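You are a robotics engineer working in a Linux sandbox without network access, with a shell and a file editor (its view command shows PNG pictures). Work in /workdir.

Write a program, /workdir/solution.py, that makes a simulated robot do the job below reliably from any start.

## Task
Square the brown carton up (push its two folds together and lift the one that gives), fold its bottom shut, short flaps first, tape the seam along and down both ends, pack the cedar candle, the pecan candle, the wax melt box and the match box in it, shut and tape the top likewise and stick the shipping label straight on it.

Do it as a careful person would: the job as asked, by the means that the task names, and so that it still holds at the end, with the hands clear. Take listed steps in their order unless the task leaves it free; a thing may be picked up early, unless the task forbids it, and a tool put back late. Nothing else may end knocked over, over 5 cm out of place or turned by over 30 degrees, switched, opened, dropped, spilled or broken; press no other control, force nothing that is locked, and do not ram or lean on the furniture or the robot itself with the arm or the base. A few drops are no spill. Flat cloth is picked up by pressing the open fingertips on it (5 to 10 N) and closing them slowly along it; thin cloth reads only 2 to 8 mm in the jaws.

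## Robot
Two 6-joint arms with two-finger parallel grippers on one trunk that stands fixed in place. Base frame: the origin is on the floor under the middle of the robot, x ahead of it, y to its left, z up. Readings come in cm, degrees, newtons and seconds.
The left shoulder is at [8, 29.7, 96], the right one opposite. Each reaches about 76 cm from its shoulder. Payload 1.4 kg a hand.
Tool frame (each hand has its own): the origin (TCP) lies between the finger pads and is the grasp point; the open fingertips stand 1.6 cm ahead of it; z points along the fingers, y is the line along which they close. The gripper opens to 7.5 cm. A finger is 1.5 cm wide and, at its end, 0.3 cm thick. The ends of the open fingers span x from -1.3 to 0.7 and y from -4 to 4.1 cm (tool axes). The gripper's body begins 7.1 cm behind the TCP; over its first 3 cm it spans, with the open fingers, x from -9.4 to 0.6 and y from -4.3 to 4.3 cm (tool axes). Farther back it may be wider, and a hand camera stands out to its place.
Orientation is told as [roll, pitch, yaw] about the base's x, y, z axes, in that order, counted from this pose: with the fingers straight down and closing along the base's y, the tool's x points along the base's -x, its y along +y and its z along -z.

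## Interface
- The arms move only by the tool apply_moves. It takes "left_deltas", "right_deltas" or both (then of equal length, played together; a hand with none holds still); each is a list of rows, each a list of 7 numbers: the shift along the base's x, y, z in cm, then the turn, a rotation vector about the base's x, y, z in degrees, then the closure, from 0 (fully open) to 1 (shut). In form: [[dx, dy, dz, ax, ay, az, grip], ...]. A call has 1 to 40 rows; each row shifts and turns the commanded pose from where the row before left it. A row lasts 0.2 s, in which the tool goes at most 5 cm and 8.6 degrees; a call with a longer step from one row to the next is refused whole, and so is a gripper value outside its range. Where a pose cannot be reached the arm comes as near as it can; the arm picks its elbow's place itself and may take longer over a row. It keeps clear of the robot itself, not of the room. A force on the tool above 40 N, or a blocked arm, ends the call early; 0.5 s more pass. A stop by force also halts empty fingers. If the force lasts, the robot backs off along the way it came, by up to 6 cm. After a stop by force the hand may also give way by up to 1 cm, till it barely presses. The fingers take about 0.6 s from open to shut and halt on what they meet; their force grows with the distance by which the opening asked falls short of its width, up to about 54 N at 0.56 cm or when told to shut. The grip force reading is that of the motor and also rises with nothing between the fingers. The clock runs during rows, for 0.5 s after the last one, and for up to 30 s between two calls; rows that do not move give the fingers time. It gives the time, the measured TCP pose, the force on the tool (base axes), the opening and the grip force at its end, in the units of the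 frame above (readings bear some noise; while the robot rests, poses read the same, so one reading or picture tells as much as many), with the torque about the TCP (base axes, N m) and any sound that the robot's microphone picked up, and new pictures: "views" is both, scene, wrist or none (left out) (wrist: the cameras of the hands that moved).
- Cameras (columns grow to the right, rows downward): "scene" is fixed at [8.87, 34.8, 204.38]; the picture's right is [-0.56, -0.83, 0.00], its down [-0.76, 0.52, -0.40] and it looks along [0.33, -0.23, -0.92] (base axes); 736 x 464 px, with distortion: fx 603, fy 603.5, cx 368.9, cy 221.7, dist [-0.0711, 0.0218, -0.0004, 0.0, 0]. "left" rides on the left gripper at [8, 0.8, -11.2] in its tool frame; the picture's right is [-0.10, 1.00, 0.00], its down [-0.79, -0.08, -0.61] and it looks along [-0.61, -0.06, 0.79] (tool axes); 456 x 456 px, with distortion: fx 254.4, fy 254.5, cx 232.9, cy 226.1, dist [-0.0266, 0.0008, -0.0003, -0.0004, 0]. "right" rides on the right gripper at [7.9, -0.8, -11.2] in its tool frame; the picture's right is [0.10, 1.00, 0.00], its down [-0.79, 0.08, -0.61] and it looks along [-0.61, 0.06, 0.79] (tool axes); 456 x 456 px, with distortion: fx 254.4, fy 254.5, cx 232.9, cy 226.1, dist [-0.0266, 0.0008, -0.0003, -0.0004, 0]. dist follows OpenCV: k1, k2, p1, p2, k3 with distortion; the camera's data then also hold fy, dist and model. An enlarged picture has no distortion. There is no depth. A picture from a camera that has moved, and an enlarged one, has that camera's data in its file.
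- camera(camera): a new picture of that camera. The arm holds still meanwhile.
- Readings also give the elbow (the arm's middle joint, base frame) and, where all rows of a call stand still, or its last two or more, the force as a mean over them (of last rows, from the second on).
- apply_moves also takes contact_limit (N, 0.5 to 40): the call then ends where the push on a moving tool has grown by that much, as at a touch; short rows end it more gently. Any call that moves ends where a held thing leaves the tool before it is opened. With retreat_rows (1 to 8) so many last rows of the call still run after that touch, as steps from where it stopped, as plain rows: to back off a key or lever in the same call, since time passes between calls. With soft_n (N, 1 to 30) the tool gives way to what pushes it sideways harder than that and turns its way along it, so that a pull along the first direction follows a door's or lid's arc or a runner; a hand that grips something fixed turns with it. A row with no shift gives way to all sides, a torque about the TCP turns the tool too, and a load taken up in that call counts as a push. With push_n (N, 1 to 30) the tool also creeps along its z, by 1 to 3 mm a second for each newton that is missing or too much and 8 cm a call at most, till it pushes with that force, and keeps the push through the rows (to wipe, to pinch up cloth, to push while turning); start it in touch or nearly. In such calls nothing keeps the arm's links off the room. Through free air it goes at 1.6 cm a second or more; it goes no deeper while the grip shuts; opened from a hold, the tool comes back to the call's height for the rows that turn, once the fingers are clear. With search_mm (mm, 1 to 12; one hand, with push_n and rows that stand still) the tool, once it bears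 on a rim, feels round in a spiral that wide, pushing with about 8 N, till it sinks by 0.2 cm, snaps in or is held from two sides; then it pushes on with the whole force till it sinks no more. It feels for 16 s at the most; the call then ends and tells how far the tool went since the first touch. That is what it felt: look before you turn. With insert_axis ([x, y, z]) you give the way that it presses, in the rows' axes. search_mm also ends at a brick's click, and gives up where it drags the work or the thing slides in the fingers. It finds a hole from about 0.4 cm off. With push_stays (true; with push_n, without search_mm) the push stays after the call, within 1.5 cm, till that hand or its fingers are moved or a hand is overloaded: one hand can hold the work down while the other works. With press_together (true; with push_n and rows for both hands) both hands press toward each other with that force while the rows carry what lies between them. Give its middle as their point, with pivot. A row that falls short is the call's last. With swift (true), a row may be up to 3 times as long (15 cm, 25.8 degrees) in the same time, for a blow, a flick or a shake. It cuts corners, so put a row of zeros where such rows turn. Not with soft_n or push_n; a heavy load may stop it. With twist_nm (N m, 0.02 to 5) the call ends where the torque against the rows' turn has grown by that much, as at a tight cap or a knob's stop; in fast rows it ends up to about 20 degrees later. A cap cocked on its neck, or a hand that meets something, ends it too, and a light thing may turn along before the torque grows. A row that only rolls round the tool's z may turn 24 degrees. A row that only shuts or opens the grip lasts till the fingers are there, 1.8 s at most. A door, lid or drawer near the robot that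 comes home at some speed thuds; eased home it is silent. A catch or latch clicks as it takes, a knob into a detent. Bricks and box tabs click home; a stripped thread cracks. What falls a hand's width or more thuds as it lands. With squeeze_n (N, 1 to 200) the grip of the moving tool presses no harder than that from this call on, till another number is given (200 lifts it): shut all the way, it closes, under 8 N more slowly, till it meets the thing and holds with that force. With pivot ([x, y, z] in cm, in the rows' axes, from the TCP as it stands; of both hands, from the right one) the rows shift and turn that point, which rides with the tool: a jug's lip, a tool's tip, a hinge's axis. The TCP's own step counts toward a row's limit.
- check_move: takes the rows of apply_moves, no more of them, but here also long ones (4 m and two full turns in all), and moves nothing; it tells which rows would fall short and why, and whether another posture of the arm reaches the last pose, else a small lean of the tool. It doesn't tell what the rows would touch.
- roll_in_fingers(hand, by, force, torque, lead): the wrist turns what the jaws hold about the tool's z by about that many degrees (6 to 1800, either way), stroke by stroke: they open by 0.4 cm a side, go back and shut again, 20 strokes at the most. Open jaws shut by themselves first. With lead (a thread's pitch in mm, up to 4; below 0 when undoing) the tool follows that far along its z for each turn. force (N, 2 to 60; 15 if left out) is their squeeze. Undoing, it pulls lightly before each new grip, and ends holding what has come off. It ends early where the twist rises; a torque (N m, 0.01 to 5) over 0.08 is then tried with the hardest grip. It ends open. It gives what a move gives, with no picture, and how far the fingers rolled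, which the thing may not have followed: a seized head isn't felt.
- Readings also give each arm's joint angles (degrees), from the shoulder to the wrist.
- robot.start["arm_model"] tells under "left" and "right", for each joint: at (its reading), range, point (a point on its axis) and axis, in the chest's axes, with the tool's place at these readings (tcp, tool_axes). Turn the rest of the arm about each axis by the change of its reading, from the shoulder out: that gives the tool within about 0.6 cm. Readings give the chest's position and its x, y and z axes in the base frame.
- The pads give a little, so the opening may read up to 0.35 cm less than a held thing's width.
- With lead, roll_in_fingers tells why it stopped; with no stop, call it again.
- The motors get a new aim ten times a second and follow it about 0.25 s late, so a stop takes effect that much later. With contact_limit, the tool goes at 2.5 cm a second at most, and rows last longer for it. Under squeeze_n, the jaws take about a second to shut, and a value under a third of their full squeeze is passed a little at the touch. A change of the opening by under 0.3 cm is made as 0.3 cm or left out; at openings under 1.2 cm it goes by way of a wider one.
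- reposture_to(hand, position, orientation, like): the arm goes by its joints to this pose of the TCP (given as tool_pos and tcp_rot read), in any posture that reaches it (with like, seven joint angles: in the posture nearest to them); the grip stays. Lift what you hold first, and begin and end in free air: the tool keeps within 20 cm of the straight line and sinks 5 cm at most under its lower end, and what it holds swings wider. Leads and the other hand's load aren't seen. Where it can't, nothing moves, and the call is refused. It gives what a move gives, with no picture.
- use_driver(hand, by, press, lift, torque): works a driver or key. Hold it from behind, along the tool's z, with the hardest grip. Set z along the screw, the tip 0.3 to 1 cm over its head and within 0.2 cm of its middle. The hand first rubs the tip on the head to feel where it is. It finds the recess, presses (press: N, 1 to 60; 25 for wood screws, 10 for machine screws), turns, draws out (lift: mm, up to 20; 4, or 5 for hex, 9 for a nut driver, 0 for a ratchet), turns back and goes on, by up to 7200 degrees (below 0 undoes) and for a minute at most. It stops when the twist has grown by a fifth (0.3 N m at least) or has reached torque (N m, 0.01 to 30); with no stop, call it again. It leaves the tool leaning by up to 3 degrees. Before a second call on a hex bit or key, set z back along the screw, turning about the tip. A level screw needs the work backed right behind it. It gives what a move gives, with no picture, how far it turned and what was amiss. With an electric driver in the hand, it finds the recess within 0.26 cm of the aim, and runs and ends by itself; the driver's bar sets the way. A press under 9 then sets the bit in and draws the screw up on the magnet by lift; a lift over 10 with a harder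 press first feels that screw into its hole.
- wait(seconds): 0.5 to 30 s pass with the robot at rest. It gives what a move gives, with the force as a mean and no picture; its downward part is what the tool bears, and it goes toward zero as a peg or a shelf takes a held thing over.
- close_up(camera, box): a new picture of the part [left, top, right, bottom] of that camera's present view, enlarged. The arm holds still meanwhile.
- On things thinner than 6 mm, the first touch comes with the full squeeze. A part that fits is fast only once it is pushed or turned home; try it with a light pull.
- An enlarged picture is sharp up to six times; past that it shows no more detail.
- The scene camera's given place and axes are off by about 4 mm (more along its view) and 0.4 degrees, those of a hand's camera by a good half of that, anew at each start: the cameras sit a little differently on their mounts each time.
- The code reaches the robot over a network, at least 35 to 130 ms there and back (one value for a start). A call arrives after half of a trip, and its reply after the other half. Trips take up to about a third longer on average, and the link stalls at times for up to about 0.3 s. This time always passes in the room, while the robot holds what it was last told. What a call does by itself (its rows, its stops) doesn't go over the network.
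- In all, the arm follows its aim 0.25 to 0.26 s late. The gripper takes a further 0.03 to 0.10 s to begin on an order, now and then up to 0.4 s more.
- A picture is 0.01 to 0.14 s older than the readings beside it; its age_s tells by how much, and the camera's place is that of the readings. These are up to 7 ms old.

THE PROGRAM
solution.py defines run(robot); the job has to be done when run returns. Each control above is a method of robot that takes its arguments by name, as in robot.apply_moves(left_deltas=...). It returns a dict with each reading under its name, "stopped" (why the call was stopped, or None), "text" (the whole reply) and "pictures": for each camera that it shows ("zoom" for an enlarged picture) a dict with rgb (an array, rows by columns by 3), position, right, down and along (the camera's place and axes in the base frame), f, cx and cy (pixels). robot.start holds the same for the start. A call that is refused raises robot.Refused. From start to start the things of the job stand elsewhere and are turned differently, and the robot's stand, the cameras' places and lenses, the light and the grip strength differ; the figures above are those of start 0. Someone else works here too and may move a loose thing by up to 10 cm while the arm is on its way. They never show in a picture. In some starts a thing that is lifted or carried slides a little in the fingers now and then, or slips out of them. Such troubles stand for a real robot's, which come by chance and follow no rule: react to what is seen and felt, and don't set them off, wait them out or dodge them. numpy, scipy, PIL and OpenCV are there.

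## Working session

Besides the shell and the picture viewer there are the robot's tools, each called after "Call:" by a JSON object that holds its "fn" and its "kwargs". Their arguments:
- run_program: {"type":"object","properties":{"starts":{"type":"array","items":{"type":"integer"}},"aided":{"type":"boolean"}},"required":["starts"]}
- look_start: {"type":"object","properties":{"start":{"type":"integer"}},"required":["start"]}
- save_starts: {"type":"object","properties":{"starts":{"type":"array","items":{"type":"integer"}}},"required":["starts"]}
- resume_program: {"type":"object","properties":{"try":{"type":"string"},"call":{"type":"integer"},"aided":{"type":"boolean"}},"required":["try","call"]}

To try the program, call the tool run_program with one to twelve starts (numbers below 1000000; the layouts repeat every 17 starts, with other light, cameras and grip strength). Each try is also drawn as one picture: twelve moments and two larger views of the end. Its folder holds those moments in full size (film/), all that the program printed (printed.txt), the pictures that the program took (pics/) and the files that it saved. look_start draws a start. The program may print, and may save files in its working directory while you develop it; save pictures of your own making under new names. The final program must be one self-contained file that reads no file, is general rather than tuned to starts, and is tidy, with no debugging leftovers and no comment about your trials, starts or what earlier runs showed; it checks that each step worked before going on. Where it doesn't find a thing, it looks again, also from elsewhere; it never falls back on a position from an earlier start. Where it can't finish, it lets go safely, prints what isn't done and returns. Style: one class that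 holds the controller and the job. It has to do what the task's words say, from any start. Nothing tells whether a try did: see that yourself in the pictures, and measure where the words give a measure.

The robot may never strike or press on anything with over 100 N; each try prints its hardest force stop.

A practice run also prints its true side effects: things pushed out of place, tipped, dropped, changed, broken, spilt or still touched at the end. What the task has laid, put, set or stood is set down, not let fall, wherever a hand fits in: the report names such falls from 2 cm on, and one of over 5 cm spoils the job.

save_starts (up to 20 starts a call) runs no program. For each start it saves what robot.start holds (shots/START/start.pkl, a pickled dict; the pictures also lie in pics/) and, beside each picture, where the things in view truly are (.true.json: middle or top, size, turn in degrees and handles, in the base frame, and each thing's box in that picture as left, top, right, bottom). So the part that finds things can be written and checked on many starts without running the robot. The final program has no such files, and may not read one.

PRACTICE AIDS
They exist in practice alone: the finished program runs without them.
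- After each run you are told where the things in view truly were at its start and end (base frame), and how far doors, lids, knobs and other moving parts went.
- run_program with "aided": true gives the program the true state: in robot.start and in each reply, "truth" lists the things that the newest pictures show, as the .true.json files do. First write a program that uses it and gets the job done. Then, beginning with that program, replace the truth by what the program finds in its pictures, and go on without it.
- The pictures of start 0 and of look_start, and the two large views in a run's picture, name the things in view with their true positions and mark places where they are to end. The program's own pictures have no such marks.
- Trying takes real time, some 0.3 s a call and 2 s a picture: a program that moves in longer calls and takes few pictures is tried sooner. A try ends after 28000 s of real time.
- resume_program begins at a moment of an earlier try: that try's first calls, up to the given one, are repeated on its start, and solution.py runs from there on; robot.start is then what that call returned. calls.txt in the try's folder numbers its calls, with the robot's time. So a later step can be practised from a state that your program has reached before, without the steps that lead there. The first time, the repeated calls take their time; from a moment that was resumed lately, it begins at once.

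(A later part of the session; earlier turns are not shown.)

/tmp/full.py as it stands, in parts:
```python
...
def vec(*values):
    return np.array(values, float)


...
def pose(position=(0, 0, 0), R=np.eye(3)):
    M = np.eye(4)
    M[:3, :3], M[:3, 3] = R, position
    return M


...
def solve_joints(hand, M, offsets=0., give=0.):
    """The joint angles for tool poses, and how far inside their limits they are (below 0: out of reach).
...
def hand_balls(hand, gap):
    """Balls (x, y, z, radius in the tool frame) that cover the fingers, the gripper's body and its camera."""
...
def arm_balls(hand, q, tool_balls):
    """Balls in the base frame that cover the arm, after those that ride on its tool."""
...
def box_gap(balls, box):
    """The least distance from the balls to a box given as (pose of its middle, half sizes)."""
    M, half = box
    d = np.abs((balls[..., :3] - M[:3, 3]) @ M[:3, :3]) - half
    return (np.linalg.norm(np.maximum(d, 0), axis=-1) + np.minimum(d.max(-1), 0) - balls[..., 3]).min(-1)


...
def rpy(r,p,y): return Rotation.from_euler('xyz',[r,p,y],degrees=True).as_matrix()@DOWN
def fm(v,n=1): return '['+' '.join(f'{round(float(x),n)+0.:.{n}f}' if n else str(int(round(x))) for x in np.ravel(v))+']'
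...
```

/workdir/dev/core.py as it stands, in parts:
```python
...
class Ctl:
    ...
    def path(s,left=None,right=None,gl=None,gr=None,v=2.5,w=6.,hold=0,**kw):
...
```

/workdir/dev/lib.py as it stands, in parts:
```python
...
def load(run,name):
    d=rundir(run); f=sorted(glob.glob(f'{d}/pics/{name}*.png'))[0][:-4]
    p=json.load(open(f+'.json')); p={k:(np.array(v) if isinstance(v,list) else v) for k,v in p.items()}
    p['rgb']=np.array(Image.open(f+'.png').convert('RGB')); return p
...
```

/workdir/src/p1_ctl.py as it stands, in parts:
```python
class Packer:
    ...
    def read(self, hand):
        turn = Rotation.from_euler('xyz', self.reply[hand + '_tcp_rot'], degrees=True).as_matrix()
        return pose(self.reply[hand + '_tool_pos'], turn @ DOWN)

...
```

```bash
cd /workdir && cat src/p2_see.py; cat src/dev.py
```

```text
    # ---- looking

    def placed(self, camera, picture):
        """The picture with its camera where it truly is, and with the balls that cover the robot."""
        fix = self.scene_fix if camera == 'scene' else camera_error(camera, self.read(camera), self.errors[camera])
        balls = np.vstack([self.balls(hand, solve_joints(hand, self.measured(hand))[0]) for hand in SIDE])
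        return {**moved_picture(picture, fix), 'balls': balls}

    def picture(self, camera, points=None):
        """A new picture; with points, enlarged to the part round them."""
        if points is None:
            return self.placed(camera, self.call('camera', camera=camera)['pictures'][camera])
        whole = self.placed(camera, self.scene if camera == 'scene' else self.lens(camera))
        pixels, size = project(whole, points), np.array(whole['rgb'].shape[1::-1]) - 1
        low, high = pixels.min(0).clip(0, size - 80), pixels.max(0).clip(80, size)
        box = [int(value) for value in (*low, *np.maximum(high, low + 80))]
        return self.placed(camera, self.call('close_up', camera=camera, box=box)['pictures']['zoom'])

    def lens(self, hand):
        """A picture's data for this hand's camera at the pose that it reads now."""
        return moved_picture(self.lenses[hand], self.read(hand))

    def lookouts(self, hand, target, distance, steep=.65):
        """Poses with room from which the hand's camera has the target in the free part of its picture."""
        turns = self.random.uniform((-50, -65, -110), (50, 5, 110), (400, 3))
        R = Rotation.from_euler('XY', turns[:, :2], degrees=True).as_matrix() @ DOWN @ [spun(a)[:3, :3] for a in turns[:, 2]]
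        poses = np.array([pose(target - r @ (CAMERA + distance * SIGHT), r) for r in R if r[2] @ SIGHT < -steep])
        q, margin = self.joints(hand, poses)
        free = (margin > 10) & (self.clearances(hand, q).min(-1) > FREE_AIR)
        return poses[free], q[free]

    def look_over(self, hand, target, distance=30):
        """Takes the hand to where it looks steeply down on the target."""
        for farther in (0, 6, 12):
            poses, q = self.lookouts(hand, target, distance + farther)
            if len(poses):
                way = np.abs(q - solve_joints(hand, self.aim[hand])[0]).max(1)
                return self.travel(hand, poses[np.argmin(poses[:, 2, :3] @ SIGHT + way / 600)])
        raise RuntimeError(f'the {hand} hand has no room to look')

    def look_at_carton(self, flaps=(), doubt=1.5, hands=(), bent=1.):
        """Fits the carton's place, its walls' angle and these flaps' angles to new pictures. Gives how well they fit.

        Doubt: by how many cm it may have moved. Bent: by how many degrees its walls may have.
        """
        K, folds = self.carton, self.folds
        points = plate_points(carton_plates(K, folds, self.angle))
        pictures = [self.picture('scene', box_corners(pose(points.mean(0)), np.ptp(points, axis=0) / 2 + 2 + doubt))]
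        if shown(pictures[0], points).mean() < .7:
            hands = [hand for hand in SIDE if shown(self.placed(hand, self.lens(hand)), points).mean() > .25]
        pictures += [self.picture(hand) for hand in hands]

        def state(p):
            changed = {**folds, **dict(zip(flaps, p[4:]))}
            upright = 0 if abs(K[2, 2]) > .7 else WIDTH / 2 * (sin(p[3]) - sin(self.angle))
            return pose((p[0], p[1], upright), np.eye(3)) @ turned(K, K[:3, 3], Z, p[2]), changed, p[3]

        guess = vec(0, 0, 0, self.angle, *(folds.get(flap, 0) for flap in flaps))
        spread = vec(1.5, 1.5, 5, bent, *[12] * len(flaps))
        views = [(picture, card_likeness(picture, points[None])) for picture in pictures]
        guesses = [guess, np.r_[likeliest_shift(views, points, doubt), guess[3:]]]
        fit = lambda start: fit_boxes(views, lambda p: list(carton_plates(*state(p)).values()), start, spread, (4, 2, .8), self.random)
        p, quality = max(map(fit, guesses), key=lambda found: found[1])
        if flaps:
            unfolded = fit(np.r_[p[:4], guess[4:] - 44])
            self.log_('flap', [p[4], unfolded[0][4]], [10 * quality, 10 * unfolded[1]])
            p, quality = unfolded if unfolded[1] > quality + .02 else (p, quality)
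        self.place_carton(*state(p))
        self.seen_(quality, len(views))
        return quality

    def carton_moved(self, **options):
        """Looks at the carton again, farther round if need be. True if it is not where it was."""
        before = self.carton
        if self.look_at_carton(**options) < GOOD_FIT:
            self.carton = before
            self.look_at_carton(**{**options, 'doubt': 12})
        return np.linalg.norm(apply(self.carton, np.diag((10, 7, 7))) - apply(before, np.diag((10, 7, 7))), axis=1).max() > 1.2

    def till_still(self, **options):
        """Yields anew for as long as the carton is afterwards found to have been moved."""
        for _ in range(4):
            yield
            if not self.carton_moved(**options):
                return
        raise RuntimeError('the carton does not stay in its place')

    def find_carton(self):
        """Finds the flat carton in the scene camera's picture, or else in those of the hands."""
        for camera in ('scene', *SIDE):
            if camera in SIDE:
                self.look_over(camera, vec(42, 0, TABLE), 48)
            flat, score = flat_carton(self.picture(camera))
            if score > .45:
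                self.place_carton(lying(flat, FLAT))
                if self.look_at_carton(hands=[camera] * (camera in SIDE), bent=.2) > .4:
                    return
            if camera in SIDE:
                self.park(camera)
        raise RuntimeError('the flat carton is not to be seen')

    def sight_of_carton(self, camera):
        """What a new picture shows of the carton: the hand's reading, the picture as read, and points on edges in it."""
        plates = carton_plates(self.carton, None, FLAT)
        points, boxes = plate_points(plates), list(plates.values())
        picture = self.picture(camera, box_corners(pose(points.mean(0)), np.ptp(points, axis=0) / 2 + 3) if camera == 'scene' else None)
        pivot = picture['position'] if camera == 'scene' else self.measured(camera)[:3, 3]
        build = lambda p: [(inverse(nudge(p, pivot)) @ M, half) for M, half in boxes]
        spread = (.5, .5, .5, .5, .5, .5) if camera == 'scene' else (1, 1, 1, 3.5, 3.5, 3.5)
        p, quality = fit_boxes([(picture, card_likeness(picture, points[None]))], build, np.zeros(6), spread, (6, 2.5, 1, .5), self.random, .7)
        numbers, local, normals, _ = visible_edges(picture, build(p), .7)
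        if quality < .45 or len(numbers) < 60:
            return None
        return (camera, camera in SIDE and self.read(camera), picture, on_boxes(boxes, numbers, local),
                project(picture, on_boxes(build(p), numbers, local)), normals)

    def calibrate(self):
        """Looks at the flat carton from several postures, and works out the arms' errors and the cameras'."""
        K = self.carton
        sights = [self.sight_of_carton('scene')]
        for hand in SIDE:
            poses, q = map(np.concatenate, zip(*(self.lookouts(hand, apply(K, (along * SIDE[hand], 0, 0)), distance)
                                                 for along, distance in ((7, 30), (0, 36), (7, 38)))))
            if len(poses) < 6:
                raise RuntimeError(f'the {hand} hand has no room to look at the carton')
            q = q / (15, 15, 20, 25, 35, 70)
            chosen = [np.linalg.norm(q - np.median(q, axis=0), axis=1).argmin()]
            while len(chosen) < 6:
                chosen.append(np.linalg.norm(q[:, None] - q[chosen], axis=-1).min(1).argmax())
            for k in sorted(chosen, key=lambda k: q[k, 5]):
                self.travel(hand, poses[k], gap=0)
                sights.append(self.sight_of_carton(hand))
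            self.park(hand, K[:3, 3])
        sights = [sight for sight in sights if sight]
        p, misfits = solve_errors(sights, K[:3, 3])
        self.log_('calibration', p * 10, misfits)
        if min(sum(sight[0] == hand and misfit < 3.5 for sight, misfit in zip(sights, misfits)) for hand in SIDE) < 3:
            return False
        self.scene_fix = nudge(p[3:9], self.scene['position'])
        for hand, errors in zip(SIDE, p[9:].reshape(2, -1)):
            self.errors[hand], self.aim[hand] = errors, true_pose(hand, self.aim[hand], errors)
        self.place_carton(nudge(vec(p[0], p[1], 0, 0, 0, p[2]), K[:3, 3]) @ K)
        self.overviews = [moved_picture(picture, camera_error(camera, read, self.errors[camera]))
                          for camera, read, picture, *_ in sights if camera in SIDE]
        return True

    def find_bench(self):
        """Finds the table's near edge and the board that leans at its back."""
        xs, ys = np.arange(10, 90, .5), self.carton[1, 3] + np.arange(-35, 35, .5)
        points = grid(np.eye(4), xs, ys, TABLE)
        pictures = [self.picture('scene'), *self.overviews]
        visible = np.array([shown(picture, points) for picture in pictures])
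        red, blue, light = np.moveaxis([seen_at(picture, tint(picture), points) for picture in pictures], -1, 0)
        share = lambda found: (found & visible).sum(0) / np.maximum(visible.sum(0), 1)
        brown, white = share(red - blue > .28), share((red - blue < .28) & (light > 4.8))
        ahead = xs > self.carton[0, 3]
        rise = lambda profile: np.convolve(profile, np.repeat([1, -1], 5), 'same')
        self.edge = xs[np.where(ahead | (xs < 13), -9, rise((brown > .75).mean(1))).argmax()]
        foot = np.where(ahead & (xs < 86), rise((white > .5).mean(1)), -9).argmax()
        across = ys[cv2.blur(white[foot + 1:foot + 4].mean(0)[None], (5, 1))[0] > .5]
        if len(across) < 20:
            across = ys
        self.world['table'] = (pose((self.edge + 50, 0, TABLE - 20)), vec(50, 120, 20))
        self.world['board'] = (pose((xs[foot], (across[0] + across[-1]) / 2, TABLE), rot(Y, 35)) @ pose((0, 0, 16)),
                               vec(.3, np.ptp(across) / 2, 16))
        self.bench = vec((self.edge + xs[foot]) / 2, self.carton[1, 3], TABLE)

    def spot(self, picture, colour, shape, near, radius):
        """The place near a point at which the picture shows this shape in this colour, or None."""
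        found = [(misfit + .01 * far, M) for misfit, M in sightings(picture, colour, shape)
                 if misfit < .16 and (far := np.linalg.norm(M[:2, 3] - near[:2])) < radius]
        return min(found, key=lambda sight: sight[0])[1] if found else None

    def see_items(self, picture, names=tuple(ITEMS), radius=14):
        """Notes where the picture shows these things. Gives the names of those that it shows."""
        seen = []
        for name in names:
            colour, shape, size = ITEMS[name]
            near = self.items[name][:3, 3] if name in self.items else vec(self.bench[0], self.carton[1, 3] + 30, TRAY)
            M = self.spot(picture, colour, shape + TRAY * Z, near, radius if name in self.items else 30)
            if M is not None:
                was = heading(self.items.get(name, M)[:, 0])
                yaw = was + ('candle' not in name) * wrap(heading(M[:, 0]) - was, 180)
                self.place_item(name, pose((*M[:2, 3], TRAY + size[2] / 2), rot(Z, yaw)))
                seen.append(name)
        return seen

    def fit_gun(self, pictures, place, spread):
        """Of the poses that place makes of some parameters, the one that fits the gun's red parts, and how well it does."""
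        views = [(picture, colour_likeness(picture, 'red')) for picture in pictures]
        p, quality = fit_boxes(views, lambda p: [(place(p) @ M, half) for M, half in GUN_RED], np.zeros(len(spread)), spread,
                               (4, 1.5, .5), self.random, .5)
        return place(p), quality

    def see_gun(self, picture):
        """Notes where the picture shows the gun lying. False if it does not show it."""
        height = TABLE + GUN_HEIGHT
        hubs, handles = ([M[:3, 3] for misfit, M in sightings(picture, 'red', shape) if misfit < .25]
                         for shape in (disc(HUB_RADIUS, 0, 0, height + HUB[2]), block(13, 2.2, height - 1.1, height + 1.1)))
        span = (HUB - HANDLE) * (1, 1, 0)
        guesses = [pose((hub + handle) / 2 + height * Z) @ spun(heading(hub - handle) - heading(span)) @ pose(-(HUB + HANDLE) / 2 * (1, 1, 0))
                   for hub in hubs for handle in handles if abs(np.linalg.norm(hub - handle) - np.linalg.norm(span)) < 1.2]
        for guess in guesses[:3] + [self.gun] * (self.gun is not None):
            H, quality = self.fit_gun([picture], lambda p: guess @ pose((p[0], p[1], 0)) @ spun(p[2]), (1.5, 1.5, 8))
            self.log_('gun', H, quality * 10)
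            if quality > .65:
                self.place_gun(H)
                return True
        return False

    def see_label(self, picture):
        """Notes where the picture shows the label on its feeder. False if it does not show it."""
        near = vec(self.bench[0], self.carton[1, 3] - 28, 0) if self.label is None else self.label[:3, 3]
        M = self.spot(picture, 'white', block(LABEL_LENGTH, LABEL_WIDTH, LABEL_HEIGHT, LABEL_HEIGHT), near, 25)
        if M is not None:
            self.label = pose(M[:3, 3] + LABEL_HEIGHT * Z) @ spun(wrap(heading(M[:, 0]), 180))
            self.world['feeder'] = (self.label @ pose((1.4, 0, -3.75)), vec(7.2, 6, 3.75))
        return M is not None

    def see_cloth(self, picture):
        """Notes the heap of cloth beside the gun as something to keep clear of."""
        points = grid(np.eye(4), np.arange(15, 75.), np.arange(20, 100.), TABLE + 2)
        heap = points[(seen_at(picture, colour_masks(picture, 'teal')[2].astype(np.uint8), points) > 0) & shown(picture, points)]
        if len(heap) > 30:
            low, high = np.quantile(heap, (.01, .99), axis=0) + vec((0, 0, -2), (0, 8, 5))
            self.world['cloth'] = (pose((low + high) / 2), (high - low) / 2)

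    def seek(self, hand, see, places, what, distance=32):
        """Looks from above each of the places in turn till the thing is seen."""
        for place in places:
            self.look_over(hand, place, distance)
            if see(self.picture(hand)):
                return
        raise RuntimeError(f'the {what} is not to be seen')

    def get_bearings(self):
        """Finds the flat carton, and calibrates the arms on it."""
        self.world['unknown'] = (pose((70, 0, TABLE)), vec(50, 120, 8))
        for hand in SIDE:
            self.park(hand)
        self.find_carton()
        self.world['board'] = (pose((self.carton[0, 3] + REACH + 3, 0, TABLE), rot(Y, 35)) @ pose((0, 0, 16)), vec(.3, 40, 16))
        if not self.calibrate():
            raise RuntimeError('the hand cameras do not agree on the carton')

    def survey(self):
        """Finds the things round the carton."""
        self.find_bench()
        whole = self.picture('scene')
        for see in (self.see_items, self.see_gun, self.see_label):
            see(whole)
        beside = lambda *steps: [self.bench + (x, y, 3) for y in steps for x in (0, -6)]
        known = lambda M: [] if M is None else [M[:3, 3]]
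        self.seek('right', self.see_label, known(self.label) + beside(-28, -36), 'label', 28)
        self.park('right', self.bench)
        self.seek('left', lambda picture: self.see_cloth(picture) or self.see_gun(picture), known(self.gun) + beside(50, 58, 42), 'tape gun', 42)
        middle = [np.mean([M[:3, 3] for M in self.items.values()], 0)] * 2 if self.items else []
        self.seek('left', lambda picture: self.see_items(picture) and len(self.items) == len(ITEMS), middle + beside(30, 38), 'goods')
        middle = np.mean([M[:2, 3] for M in self.items.values()], 0)
        self.world['tray'] = (pose((*middle, TABLE + .6), self.items['wax melt box'][:3, :3]), vec(9.5, 8.5, .6))
        del self.world['unknown']

# ================= development only =================
import pickle,time
np.set_printoptions(precision=2, suppress=True, linewidth=200)
KPTS={'brown carton':('centre',(0,-7.42,0)),'brown carton back wall':('centre',(0,7.42,0)),'brown carton left wall':('centre',(10.68,0,0)),'brown carton right wall':('centre',(-10.68,0,0))}
for _e,_s in (('top',1),('bottom',-1)):
    for _n,_p in (('front',(0,-7.42,5.1)),('back',(0,7.42,5.1)),('left',(10.68,0,4.7)),('right',(-10.68,0,4.7))): KPTS[f'brown carton {_n} {_e} flap']=('pivot',(_p[0],_p[1],_s*_p[2]))
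OFF={0:(0,0),1:(-10,-5),2:(5,-5),3:(5,5),4:(0,5),5:(5,-5),6:(-5,0),7:(-5,0),8:(-10,-5),9:(-10,0),10:(0,-5),11:(-5,-5),12:(-5,5),13:(-5,5),14:(-10,-5),15:(0,-5),16:(0,10)}
def rpy(r,p,y): return Rotation.from_euler('xyz',[r,p,y],degrees=True).as_matrix()@DOWN
def fm(v,n=1): return '['+' '.join(f'{round(float(x),n)+0.:.{n}f}' if n else str(int(round(x))) for x in np.ravel(v))+']'
def blank(p): return {**p,'rgb':np.zeros_like(p['rgb'])}
class Dev(Packer):
    pics=False; verbose=True
    def __init__(s,robot):
        s.T={}; s.now={}; s.n=0; s.dry=type(robot).__name__=='Dry'; s.log=[]; s.marks={}; s.robot=robot
        if 'STATE' in globals():
            import base64,zlib; s.__dict__.update(pickle.loads(zlib.decompress(base64.b85decode(STATE))))
        else: s.note(robot.start); super().__init__(robot)
        if s.dry: robot.ctl=s
        s.__dict__.setdefault('upto',0); s.__dict__.setdefault('unsure',set()); s.brief=[]; s.t0=time.time(); s.stop=99; s.troubles=0
    def skip_(s,k): return k<s.upto or k>=s.stop
    def done_(s,k):
        s.upto=k+1; s.mark(f's{k+1}'); s.brief.append(f"s{k+1}={s.n}/{s.reply['t']:.0f}")
        if k==1 and s.T and not s.dry: s.report_survey()
        s.dump()
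    def trouble_(s,e):
        import traceback; s.troubles+=1; s.brief.append(f'[#{s.n} {type(e).__name__[:3]} {e}]')
        print(); print(''.join(traceback.format_tb(e.__traceback__)[-5:]) if type(e) is not RuntimeError else '>'.join(f.name for f in traceback.extract_tb(e.__traceback__)))
        s.mark(f'e{s.troubles}')
        if s.troubles>=s.patience: raise KeyboardInterrupt
    patience=4
    def dump(s):
        if not s.dry: pickle.dump(s.log,open('replies.pkl','wb')); pickle.dump(s.marks,open('marks.pkl','wb'))
    def mark(s,name):
        st={k:v for k,v in s.__dict__.items() if k not in('robot','log','marks','dry','overviews','pics','verbose','patience')}
        st['reply']={k:v for k,v in s.reply.items() if k not in('pictures','text')}
        st['scene']=blank(s.scene); st['lenses']={h:blank(p) for h,p in s.lenses.items()}
        s.marks[name]=pickle.dumps(st); print(f'\n@{name}={s.n} t{s.reply["t"]:.0f}',end=' ')
    def note(s,r):
        if r.get('truth'): s.now={t['name']:t for t in r['truth']}; s.T.update(s.now)
    def call(s,name,**a):
        try: r=super().call(name,**a)
        except s.robot.Refused as e: print('REFUSED',name,e); s.n+=1; raise
        s.n+=1; s.note(r); s.log.append({'n':s.n,'call':name,**{k:v for k,v in r.items() if k not in('pictures','text')}})
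        short=[(k[:5],r[k]) for k in r if 'out of reach' in k]
        if r.get('stopped') or short: print(f'  #{s.n} STOP',(r.get('stopped') or '')[8:85],short or '')
        for k in r:
            if k=='heard' or 'leant' in k: print(f'  #{s.n} NOTE',k,str(r[k])[:60]); s.brief.append(f"#{s.n}:{k[:16] if k!='heard' else str(r[k])[:12]}")
        if r.get('stopped') or short: s.brief.append(f"#{s.n}:"+str(r.get('stopped') or short[0][1]).split(': ')[1][4:34])
        return r
    def placed(s,camera,picture):
        p=super().placed(camera,picture)
        if s.log and not s.dry and picture['rgb'].any() and picture is not s.scene and picture['rgb'] is not s.lenses.get(camera,s.scene)['rgb']:
            s.log[-1]['pic']={**p,'rgb':cv2.imencode('.jpg',p['rgb'],[1,96,cv2.IMWRITE_JPEG_SAMPLING_FACTOR,cv2.IMWRITE_JPEG_SAMPLING_FACTOR_444])[1]}
            s.log[-1]['st']=dict(cam=camera,K=s.carton,folds=dict(s.folds),angle=s.angle,M={h:s.measured(h) for h in SIDE},grip=getattr(s,'grip',None))
        return p
    def ang(s,n): return s.now.get('brown carton '+n,{}).get('now')
    def lw(s): return s.ang('left wall') or s.ang('right wall') or (180-s.ang('back wall') if s.ang('back wall') else 90)
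    def K(s):
        th=s.lw(); a=[];b=[]
        for t in s.now.values():
            if t['name'] in KPTS: k,p=KPTS[t['name']]; a.append((p[0]-p[1]*cos(th),p[1]*sin(th),p[2])); b.append(t[k])
        a=np.array(a,float);b=np.array(b,float)
        if len(a)<3 or np.linalg.svd(a-a.mean(0))[1][1]<3: return None
        R=Rotation.align_vectors(b-b.mean(0),a-a.mean(0))[0].as_matrix()
        return pose(b.mean(0)-R@a.mean(0),R)
    def state(s):
        o=sorted(''.join(w[0] for w in n.split()[2:4])+f"{t['now']:.0f}" for n,t in s.now.items() if 'flap' in n and abs(t['now'])>2.5)
        K=s.K()
        if K is not None: o.append(f"w{s.lw():.0f} K{fm(K[:3,3])} x{heading(K[:3,0]):.0f}"+(f" tilt{fm(K[2,:3],2)}" if np.abs(K[2,:3]).max()<.9995 else ''))
        return ' '.join(o)
    def seen_(s,q,n):
        K=s.K(); e=''
        if K is not None: e=f'err{fm(s.carton[:3,3]-K[:3,3])}{wrap(heading(s.carton[:,0])-heading(K[:,0])):.0f},{s.angle-s.lw():.0f}'
        if s.verbose: print(f'#{s.n} saw q{q:.2f}/{n}',' '.join(f'{w[0]}{"tb"[e_<0]}{a:.0f}' for (w,e_),a in s.folds.items() if 3<a and a not in(90,92)),e,'|',s.changed())
    def say(s,tag,hs=tuple(SIDE),extra=''):
        o=f'#{s.n} {tag}'
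        for h in hs: o+=f" |{h[0]} {fm(s.tip(h))} F{fm(s.force(h),0)}"+(f' g{s.gap(h):.1f}' if s.gap(h)>.05 else '')
        print(o,extra)
    def snap(s,tag,p=None,half=20,hs=tuple(SIDE)):
        p=s.carton[:3,3] if p is None else p
        pic=s.picture('scene',box_corners(pose(p),vec(half,half,half/2))*1.); s.say(tag,hs,s.changed()); return pic
    def note_(s,tag,*extra,hs=tuple(SIDE),p=None,half=15):
        if s.pics and not s.dry: s.snap(f'{tag}'+''.join(' '+fm(e) for e in extra),p,half,hs)
    def log_(s,what,o,room):
        o=np.array(o,float)
        if s.verbose: print(f'<{what}:',(fm(o[:3,3])+f'{heading(o[:,0]):.0f}') if o.shape==(4,4) else fm(o,0),fm(room)[1:-1]+'>',end=' ')
    def changed(s):
        now=s.state(); was=getattr(s,'was',''); s.was=now
        import re; sp=lambda t: re.findall(r'[^ \[]+(?:\[[^\]]*\])?',t)
        return ' '.join(w for w in sp(now) if w not in sp(was))
    def tapes(s): return ' '.join(str({k:v for k,v in t.items() if k not in('box',)}) for n,t in s.now.items() if 'tape' in n and 'gun' not in n)
    def rep(s,tag,S):
        if s.dry or not s.pics: return
        s.picture('scene',box_corners(pose(S[:3,3]),vec(20,20,8))); L=inverse(S)@s.measured('left')@inverse(s.grip)
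        K=s.K(); o=''
        if K is not None:
            e=np.sign(K[2,2]); d=s.shift if hasattr(s,'shift') else vec(.6,.55,0)
            H=gun_true(s,shifted(s.measured('left')@inverse(s.grip),-d)); T=inverse(seam_frame(K,e))@H
            o=f"true{fm(apply(T,ROLLER))} l{np.degrees(np.arctan2(T[0,0],-T[2,0])):.0f} s{np.degrees(np.arcsin(T[2,2])):.0f} y{np.degrees(np.arcsin(T[0,2])):.0f}"
        print(f'#{s.n}',tag,fm(apply(L,ROLLER)),o,'F',fm(S[:3,:3].T@s.force('left'),0),s.changed())
    def irep(s,name,grip,M=None):
        if s.dry or not s.pics: return
        s.picture('left'); t=s.now.get(name); me=s.measured('left')@inverse(grip)
        print(f'#{s.n}',name[:3],'at',fm(apply(inverse(s.carton),me[:3,3])),'err',t and fm(me[:3,3]-t['centre']),t and t.get('tilt'),'lag',fm(s.lag('left')),'F',fm(s.force('left'),0),f"g{s.gap('left')}",s.changed())
    def inside(s,seen=()):
        K=s.K(); tr=lambda n: f"={fm(apply(inverse(K),s.now[n]['centre']))}t{s.now[n].get('tilt',0):.0f}" if K is not None and n in s.now else ''
        print(f'#{s.n}',*[f"{n[:3]}{'?'*(n not in seen)}{fm(M[:2,3])}{heading(M[:,0]):.0f}"+tr(n) for n,M in s.packed.items()])
    def gunH(s):
        g=s.T['red tape gun']; R=rot(Z,g['yaw']); return pose(vec(*g['centre'])+R@vec(-2.4,-1.7,0),R)
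    def report_survey(s):
        T=s.T; o=[f"edge {s.edge} board {fm(s.world['board'][0][:2,3]-(9.2,0))} {s.world['board'][1][1]:.0f} bench {fm(s.bench[:2],0)}"]
        if 'red tape gun' in T: H=s.gunH(); o.append(f"gun{fm(s.gun[:2,3]-H[:2,3])}{heading(s.gun[:,0])-heading(H[:,0]):.0f}")
        for n,M in [*s.items.items(),('shipping label',s.label)]:
            if n in T: o.append(n[:3]+fm(M[:2,3]-T[n]['centre'][:2])+('' if 'candle' in n else f"{wrap(heading(M[:,0])-T[n]['yaw'],90):.0f}"))
        print(*o,'cloth' in s.world and fm(s.world['cloth'][0][:2,3]-s.world['cloth'][1][:2],0))
def gun_true(c,H0):
    g=c.now.get('red tape gun')
    if c.dry or not g: return H0
    def H(p): return pose(H0[:3,3]+p[:3],Rotation.from_rotvec(p[3:],degrees=True).as_matrix()@H0[:3,:3])
    def res(p):
        M=H(p)
        return np.r_[(apply(M,(2.4,1.7,0))-g['centre'])/.04,(apply(M,(-6.95,0,0))-g['handles'][0])/.04,wrap(heading(M[:,0])-g['yaw'])*np.hypot(*M[:2,0])/.3,(np.degrees(np.arccos(M[2,2]))-g['tilt'])/.3,p[3:]/15]
    return H(least_squares(res,np.zeros(6)).x)
def run(robot):
    import contextlib
    c=(DryDev if type(robot).__name__=='Dry' else Dev)(robot)
    try:
        with (contextlib.redirect_stdout(open('log.txt','w',buffering=1)) if globals().get('QUIET') and not c.dry else contextlib.nullcontext()): experiment(c)
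    except KeyboardInterrupt: pass
    finally:
        c.dump(); print(*c.brief,f'real {time.time()-c.t0:.0f}')
class DryDev(Dev):
    def look_at_carton(s,*a,**k): return .6
    def see_items(s,p,names=tuple(ITEMS),r=0): return list(names)
    def get_bearings(s): pass
    def see_label_held(s): return label_grip(s.label_roll)
    def see_gun(s,p): return True
    def see_packed(s,n):
        s.packed[n]=pose((BERTHS[n][0],BERTHS[n][1+(n in s.packed)],FLOOR+ITEMS[n][2][2]/2)); return True
    def see_grip(s): pass
    def tape_lies(s,*a): super().tape_lies(*a); return True
    def gripped(s,*a): return True
    def holds(s,*a): return True
    def crease(s,f): super().crease(f); s.place_carton(s.carton,{f:92})
    def bend_over(s,f): super().bend_over(f); s.place_carton(s.carton,angle=90)
    def see_label(s,p): return True
    def survey(s):
        i=s.robot.layout; ox,oy=OFF[i]; T=pickle.load(open(f'/workdir/dev/T{i}.pkl','rb')); s.T.update(T)
        s.world['table']=(pose((80+ox,0,56)),vec(50,120,20)); s.edge=30+ox
        s.world['board']=(pose((64.5+ox+9.2,7+oy,89.1),rot(Y,35)),vec(.3,22,16))
        l=T['shipping label']; s.label=pose(l['centre'],rot(Z,l['yaw']+90)); s.world['feeder']=(s.label@pose((1.4,0,-3.75)),vec(7.2,6,3.75))
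        for n in ITEMS: s.items[n]=pose(T[n]['centre'],rot(Z,T[n]['yaw'])); s.world['item '+n]=(s.items[n],ITEMS[n][2]/2)
        s.world['tray']=(pose((*np.mean([M[:2,3] for M in s.items.values()],0),76.6),s.items['wax melt box'][:3,:3]),vec(9.5,8.5,.6))
        s.world['cloth']=(pose((45+ox,72+oy,79.5)),vec(9,13,3.5))
        s.place_gun(s.gunH() if 'red tape gun' in T else pose((46+ox,48.5+oy,78.9),rot(Z,-3)))
        s.place_carton(lying(pickle.load(open('/workdir/dev/FL.pkl','rb'))[i],FLAT)); s.bench=vec(s.edge+17.3,s.carton[1,3],TABLE)
        for h in SIDE: s.park(h)
```

```bash
cd /workdir && cat dev/b.sh dev/d.sh dev/tr.py dev/lib.py dev/ed.py dev/part.py dev/full.py | cut -c1-260; python - <<'E'
import pickle,numpy as np
np.set_printoptions(precision=1,suppress=True)
T=pickle.load(open('dev/T0.pkl','rb'))
for n,t in T.items():
    if 'carton' in n: print(n,{k:v for k,v in t.items() if k in('centre','size','pivot')})
FL=pickle.load(open('dev/FL.pkl','rb'))
for i in range(17): print(i,FL[i][:2,3],round(np.degrees(np.arctan2(FL[i][1,0],FL[i][0,0]))),end='; ')
E
```

```text
#!/bin/bash
# b.sh experiment.py [RUN:mark]
cd /workdir; cat src/p[0-8]*.py src/dev.py "$1" > solution.py
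if [ -n "$2" ]; then python3 - "$2" >> solution.py <<'PY'
import sys,glob,pickle,zlib,base64
r,m=sys.argv[1].split(':'); d=sorted(glob.glob('/workdir/runs/*'))[-1] if r=='L' else sorted(glob.glob(f'/workdir/runs/{r.replace(".","_start")}*'))[0]
b=pickle.load(open(d+'/marks.pkl','rb'))[m]; print('STATE=',base64.b85encode(zlib.compress(b)))
print('resume',d.split('/')[-1],pickle.loads(b)['n'],file=sys.stderr)
PY
fi
python3 -c "import ast;ast.parse(open('solution.py').read())"
#!/bin/bash
python3 /workdir/dev/dry.py $1 -v 2>&1 | sed 's/[lr]:carton[a-z0-9 -]*=[-0-9.]* *//g; s/[0-9]*:| //g' | cut -c1-${2:-1200} | tail -${3:-14}
exec(open('/workdir/dev/lib.py').read())
# tr.py RUN a b [hands] : tips (own frame) and forces per call
run,a,b=sys.argv[1],int(sys.argv[2]),int(sys.argv[3]); hs=[h for h in SIDE if h[0] in (sys.argv[4] if len(sys.argv)>4 else 'lr')]
ms=[pickle.loads(v) for v in pickle.load(open(rundir(run)+'/marks.pkl','rb')).values()]; E=ms[-1]['errors']
for r in pickle.load(open(rundir(run)+'/replies.pkl','rb')):
    if a<=r['n']<=b:
        if r['call']!='apply_moves': print(r['n'],r.get('st',{}).get('cam'),end='; '); continue
        o=f"{r['n']}"
        for h in hs:
            M=true_pose(h,pose(r[h+'_tool_pos'],rpy(*r[h+'_tcp_rot'])),E[h]); o+=f" {h[0]}{fm(apply(M,FINGERTIP))} F{fm(r[h+'_wrist_force'],0)}"+(f" g{r[h+'_finger_gap']}" if r[h+'_finger_gap']>.05 else '')
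        print(o,(r['stopped'] or '')[:30])
import sys,json,glob,pickle
from PIL import Image
for f in sorted(glob.glob('/workdir/src/p[0-8]*.py')): pass
exec(''.join(open(f).read() for f in sorted(glob.glob('/workdir/src/p[0-8]*.py')))+open('/workdir/src/dev.py').read())
def rundir(run): return sorted(glob.glob('/workdir/runs/*'))[-1] if run=='L' else (run if '/' in run else sorted(glob.glob(f'/workdir/runs/{run.replace(".","_start")}*'))[0])
def load(run,name):
    d=rundir(run); f=sorted(glob.glob(f'{d}/pics/{name}*.png'))[0][:-4]
    p=json.load(open(f+'.json')); p={k:(np.array(v) if isinstance(v,list) else v) for k,v in p.items()}
    p['rgb']=np.array(Image.open(f+'.png').convert('RGB')); return p
def ortho(pic,x0,x1,y0,y1,z,k=40,grid=1,M=np.eye(4)):
    xs=x1-(np.arange(int((x1-x0)*k))+.5)/k; ys=y1-(np.arange(int((y1-y0)*k))+.5)/k
    P=apply(M,np.stack(np.broadcast_arrays(xs[:,None],ys[None,:],z),-1))
    uv=project(pic,P).astype(np.float32)
    im=cv2.remap(pic['rgb'],uv[...,0],uv[...,1],cv2.INTER_CUBIC)
    if grid:
        for x in range(int(np.ceil(x0)),int(x1)+1):
            if x%grid: continue
            cv2.putText(im,str(x),(0,int((x1-x)*k)+4),0,.35,(255,255,0))
            for y in range(int(np.ceil(y0)),int(y1)+1):
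                if y%grid==0: cv2.circle(im,(int((y1-y)*k),int((x1-x)*k)),1,(0,255,255),-1)
        for y in range(int(np.ceil(y0)),int(y1)+1):
            if y%grid==0: cv2.putText(im,str(y),(int((y1-y)*k)-7,10),0,.35,(255,255,0))
    return im
def save(*ims,out='/workdir/dev/o.png',cols=None,s=1):
    if s!=1: ims=[cv2.resize(i,None,fx=s,fy=s,interpolation=cv2.INTER_AREA if s<1 else cv2.INTER_CUBIC) for i in ims]
    cols=cols or len(ims); h=max(i.shape[0] for i in ims); w=max(i.shape[1] for i in ims)
    W=np.zeros((h*((len(ims)+cols-1)//cols),w*cols,3),np.uint8)
    for j,i in enumerate(ims):
        if i.ndim==2: i=np.dstack([i]*3)
        W[(j//cols)*h:(j//cols)*h+i.shape[0],(j%cols)*w:(j%cols)*w+i.shape[1]]=i
    Image.fromarray(W).save(out)
def truth_of(i):
    Tt={}
    for c in ['scene','left','right']:
        for t in json.load(open(f'/workdir/shots/{i}/pics/000_{c}.true.json'))['things']: Tt[t['name']]=t
    return Tt
OFF={0:(0,0),1:(-10,-5),2:(5,-5),3:(5,5),4:(0,5),5:(5,-5),6:(-5,0),7:(-5,0),8:(-10,-5),9:(-10,0),10:(0,-5),11:(-5,-5),12:(-5,5),13:(-5,5),14:(-10,-5),15:(0,-5),16:(0,10)}
def overlay(pic,boxes,im=None,col=None,sp=.4):
    im=pic['rgb'].copy() if im is None else im
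    n,l,nr,o=visible_edges({"balls":np.zeros((0,4)),**pic},boxes,sp)
    for p,oo in zip(project(pic,on_boxes(boxes,n,l)),o): cv2.circle(im,(int(p[0]*16),int(p[1]*16)),10,col or ((0,255,0) if oo else (0,200,255)),-1,cv2.LINE_AA,4)
    return im
def shot(i,cam='scene'):
    st=pickle.load(open(f'/workdir/shots/{i}/start.pkl','rb')); p=st['pictures'][cam]
    return {k:np.array(v) if isinstance(v,list) else v for k,v in p.items()},st
def logged(run):
    out={}
    for r in pickle.load(open(rundir(run)+'/replies.pkl','rb')):
        if 'pic' in r: r['pic']['rgb']=cv2.imdecode(r['pic']['rgb'],1)
        out[r['n']]=r
    return out
def show(run,ns,h=400,cols=3):
    L=logged(run); al=[n for n in L if 'pic' in L[n]]; ims=[]
    for n in ns:
        n=al[n] if n<0 else min(al,key=lambda a:abs(a-n)); i=L[n]['pic']['rgb']; i=cv2.resize(i,(int(i.shape[1]*h/i.shape[0]),h),interpolation=cv2.INTER_AREA)
        cv2.putText(i,str(n),(2,14),0,.5,(255,255,0)); ims.append(i)
    save(*ims,cols=min(cols,len(ims)))
def sub(f,a,b,n=1):
    f='/workdir/src/'+f if '/' not in f else f
    s=open(f).read(); assert s.count(a)>=1,(f,a); assert n==0 or s.count(a)==n,(f,a,s.count(a)); open(f,'w').write(s.replace(a,b))
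def rep(f,name,new):
    """replace a whole def"""
    import re
    f='/workdir/src/'+f; s=open(f).read()
    m=re.search(r'^( *)def '+name+r'\(',s,re.M); ind=m.group(1)
    e=re.search(r'\n\n+(?= {0,%d}\S)'%len(ind),s[m.start():]); end=m.start()+e.start() if e else len(s.rstrip('\n'))
    open(f,'w').write(s[:m.start()]+new.strip('\n')+s[end:])
QUIET=True
def experiment(c):
    c.stop=3; c.patience=2; c.do_job()
QUIET=True
def experiment(c):
    c.do_job()
brown carton {'centre': [46.5, 7.2, 76.2], 'size': [21.0, 10.1, 0.4]}
brown carton inside {'size': [19.8, 13.3]}
brown carton back bottom flap {'centre': [37.7, -7.3, 77.1], 'pivot': [41.4, -7.3, 77.1]}
brown carton front bottom flap {'centre': [37.7, 7.2, 76.2], 'pivot': [41.4, 7.2, 76.2]}
brown carton left bottom flap {'centre': [38.1, 10.5, 76.8], 'pivot': [41.8, 10.5, 76.8]}
brown carton back wall {'centre': [46.5, -7.3, 77.1], 'pivot': [46.5, -17.8, 76.9]}
brown carton left wall {'centre': [46.5, 10.5, 76.8], 'pivot': [46.5, 3.2, 76.9]}
brown carton back top flap {'centre': [55.3, -7.3, 77.1], 'pivot': [51.6, -7.3, 77.1]}
brown carton left top flap {'centre': [54.9, 10.5, 76.8], 'pivot': [51.2, 10.5, 76.8]}
brown carton front top flap {'centre': [55.3, 7.2, 76.2], 'pivot': [51.6, 7.2, 76.2]}
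0 [46.5  7.2] 0; 1 [36.5  2.2] 0; 2 [52.   3.1] -12; 3 [47.3 10.6] -5; 4 [49.1 11.2] -9; 5 [46.2  3. ] -2; 6 [37.4  6.2] 3; 7 [38.  6.] 18; 8 [39.  -0.3] -7; 9 [36.5  6.6] -12; 10 [48.8  3.5] 4; 11 [39.1  0. ] 9; 12 [43.2 10.8] 11; 13 [38.6  8.8] 9; 14 [37.9  0.6] 4; 15 [42.7  1. ] 24; 16 [46.5 17.2] 0; 
```

```bash
cd /workdir && python dev/tr.py 074.1 19 26 r; grep -h "robot's body" runs/*/log.txt runs/*/printed.txt | cut -c1-150 | head; ls runs | tail -12
```

```text
19 r[25.3 -21.8 94.9] F[1 0 0] 
20 right; 21 r[25.4 -23.4 93.1] F[-1 1 -1] 
23 r[25.4 -23.4 93.1] F[0 1 -1] 
25 r[25.4 -23.4 93.1] F[0 0 -1] 
26 r[25.4 -23.4 93.1] F[-1 -1 -1] 
  #49 STOP None [('left ', "row 6 (row 6: the arm would meet the robot's body; short by 0.4 cm and 1.0 degrees)")]
  #50 STOP None [('left ', "row 1 (row 1: the arm would meet the robot's body; short by 0.5 cm and 1.0 degrees)")]
<open the carton: [41.8 -10.3 76.0]-0 2.2>   #51 STOP None [('left ', "row 1 (row 1: the arm would meet the robot's body; short by 0.4 cm and 1.0 degr
  #52 STOP None [('left ', "row 1 (row 1: the arm would meet the robot's body; short by 0.5 cm and 1.0 degrees)")]
  #53 STOP None [('left ', "row 1 (row 1: the arm would meet the robot's body; short by 0.8 cm and 2.0 degrees)")]
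  STOP None [('left ', "row 6 (row 6: the arm would meet the robot's body; short by 1.2 cm and 0.0 degrees)")]
  STOP None [('left ', "row 5 (row 5: the arm would meet the robot's body; short by 0.4 cm and 0.0 degrees)")]
071_start5
072_start1
072_start11
072_start12
072_start14
072_start2
072_start4
073_start4
074_start1
074_start20
074_start24
074_start4
```

```bash
cd /workdir && python - <<'E'
exec(open('dev/lib.py').read())
import os
for d in sorted(glob.glob('runs/*')):
    if not os.path.exists(d+'/replies.pkl'): continue
    try: L=pickle.load(open(d+'/replies.pkl','rb'))
    except Exception: continue
    last=None
    for r in L:
        for k,v in r.items():
            if 'out of reach' in k and "robot's body" in v:
                h=k.split()[0]; M=pose(r[h+'_tool_pos'],rpy(*r[h+'_tcp_rot'])); q=solve_joints(h,M)[0]
                b=arm_balls(h,q,hand_balls(h,r[h+'_finger_gap'])); box=(pose((5.5,0,75.3)),vec(13.5,42.5,15))
                g=np.array([box_gap(x[None],box) for x in b]); i=g.argmin()
                s=f"{d[5:]} {h[0]} {fm(M[:3,3])} z{fm(M[:3,2])} ball{i} {fm(b[i])} gap {g[i]:.1f} {v[-34:]}"
                if s!=last: print(s)
                last=s
E
cat runs/074_start1/calls.txt | sed -n 20,27p | cut -c1-250
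```

```text
072_start1 l [33.3 14.8 77.3] z[0.5 -0.4 -0.8] ball47 [20.0 18.1 82.5 1.8] gap -0.8 ; short by 0.4 cm and 1.0 degrees)
072_start1 l [33.3 14.8 77.3] z[0.5 -0.4 -0.8] ball47 [20.0 18.1 82.5 1.8] gap -0.8 ; short by 0.5 cm and 1.0 degrees)
072_start1 l [33.3 14.8 77.3] z[0.5 -0.4 -0.8] ball47 [20.0 18.1 82.5 1.8] gap -0.8 ; short by 0.4 cm and 1.0 degrees)
072_start1 l [33.3 14.8 77.3] z[0.5 -0.4 -0.8] ball47 [20.0 18.1 82.5 1.8] gap -0.8 ; short by 0.5 cm and 1.0 degrees)
072_start1 l [33.3 14.8 77.3] z[0.5 -0.4 -0.8] ball47 [20.0 18.1 82.5 1.8] gap -0.8 ; short by 0.8 cm and 2.0 degrees)
074_start1 r [24.0 -23.7 94.9] z[0.4 0.4 -0.8] ball3 [24.2 -23.1 93.7 0.2] gap 6.0 ; short by 0.4 cm and 8.0 degrees)
074_start1 r [24.0 -23.7 94.9] z[0.4 0.4 -0.8] ball3 [24.2 -23.1 93.7 0.2] gap 6.0 ; short by 0.3 cm and 7.0 degrees)
20 35.5 s camera
21 39.2 s apply_moves
22 40.2 s apply_moves
23 41.1 s apply_moves
24 42.0 s apply_moves
25 44.5 s apply_moves
26 44.6 s close_up
27 45.4 s camera
```

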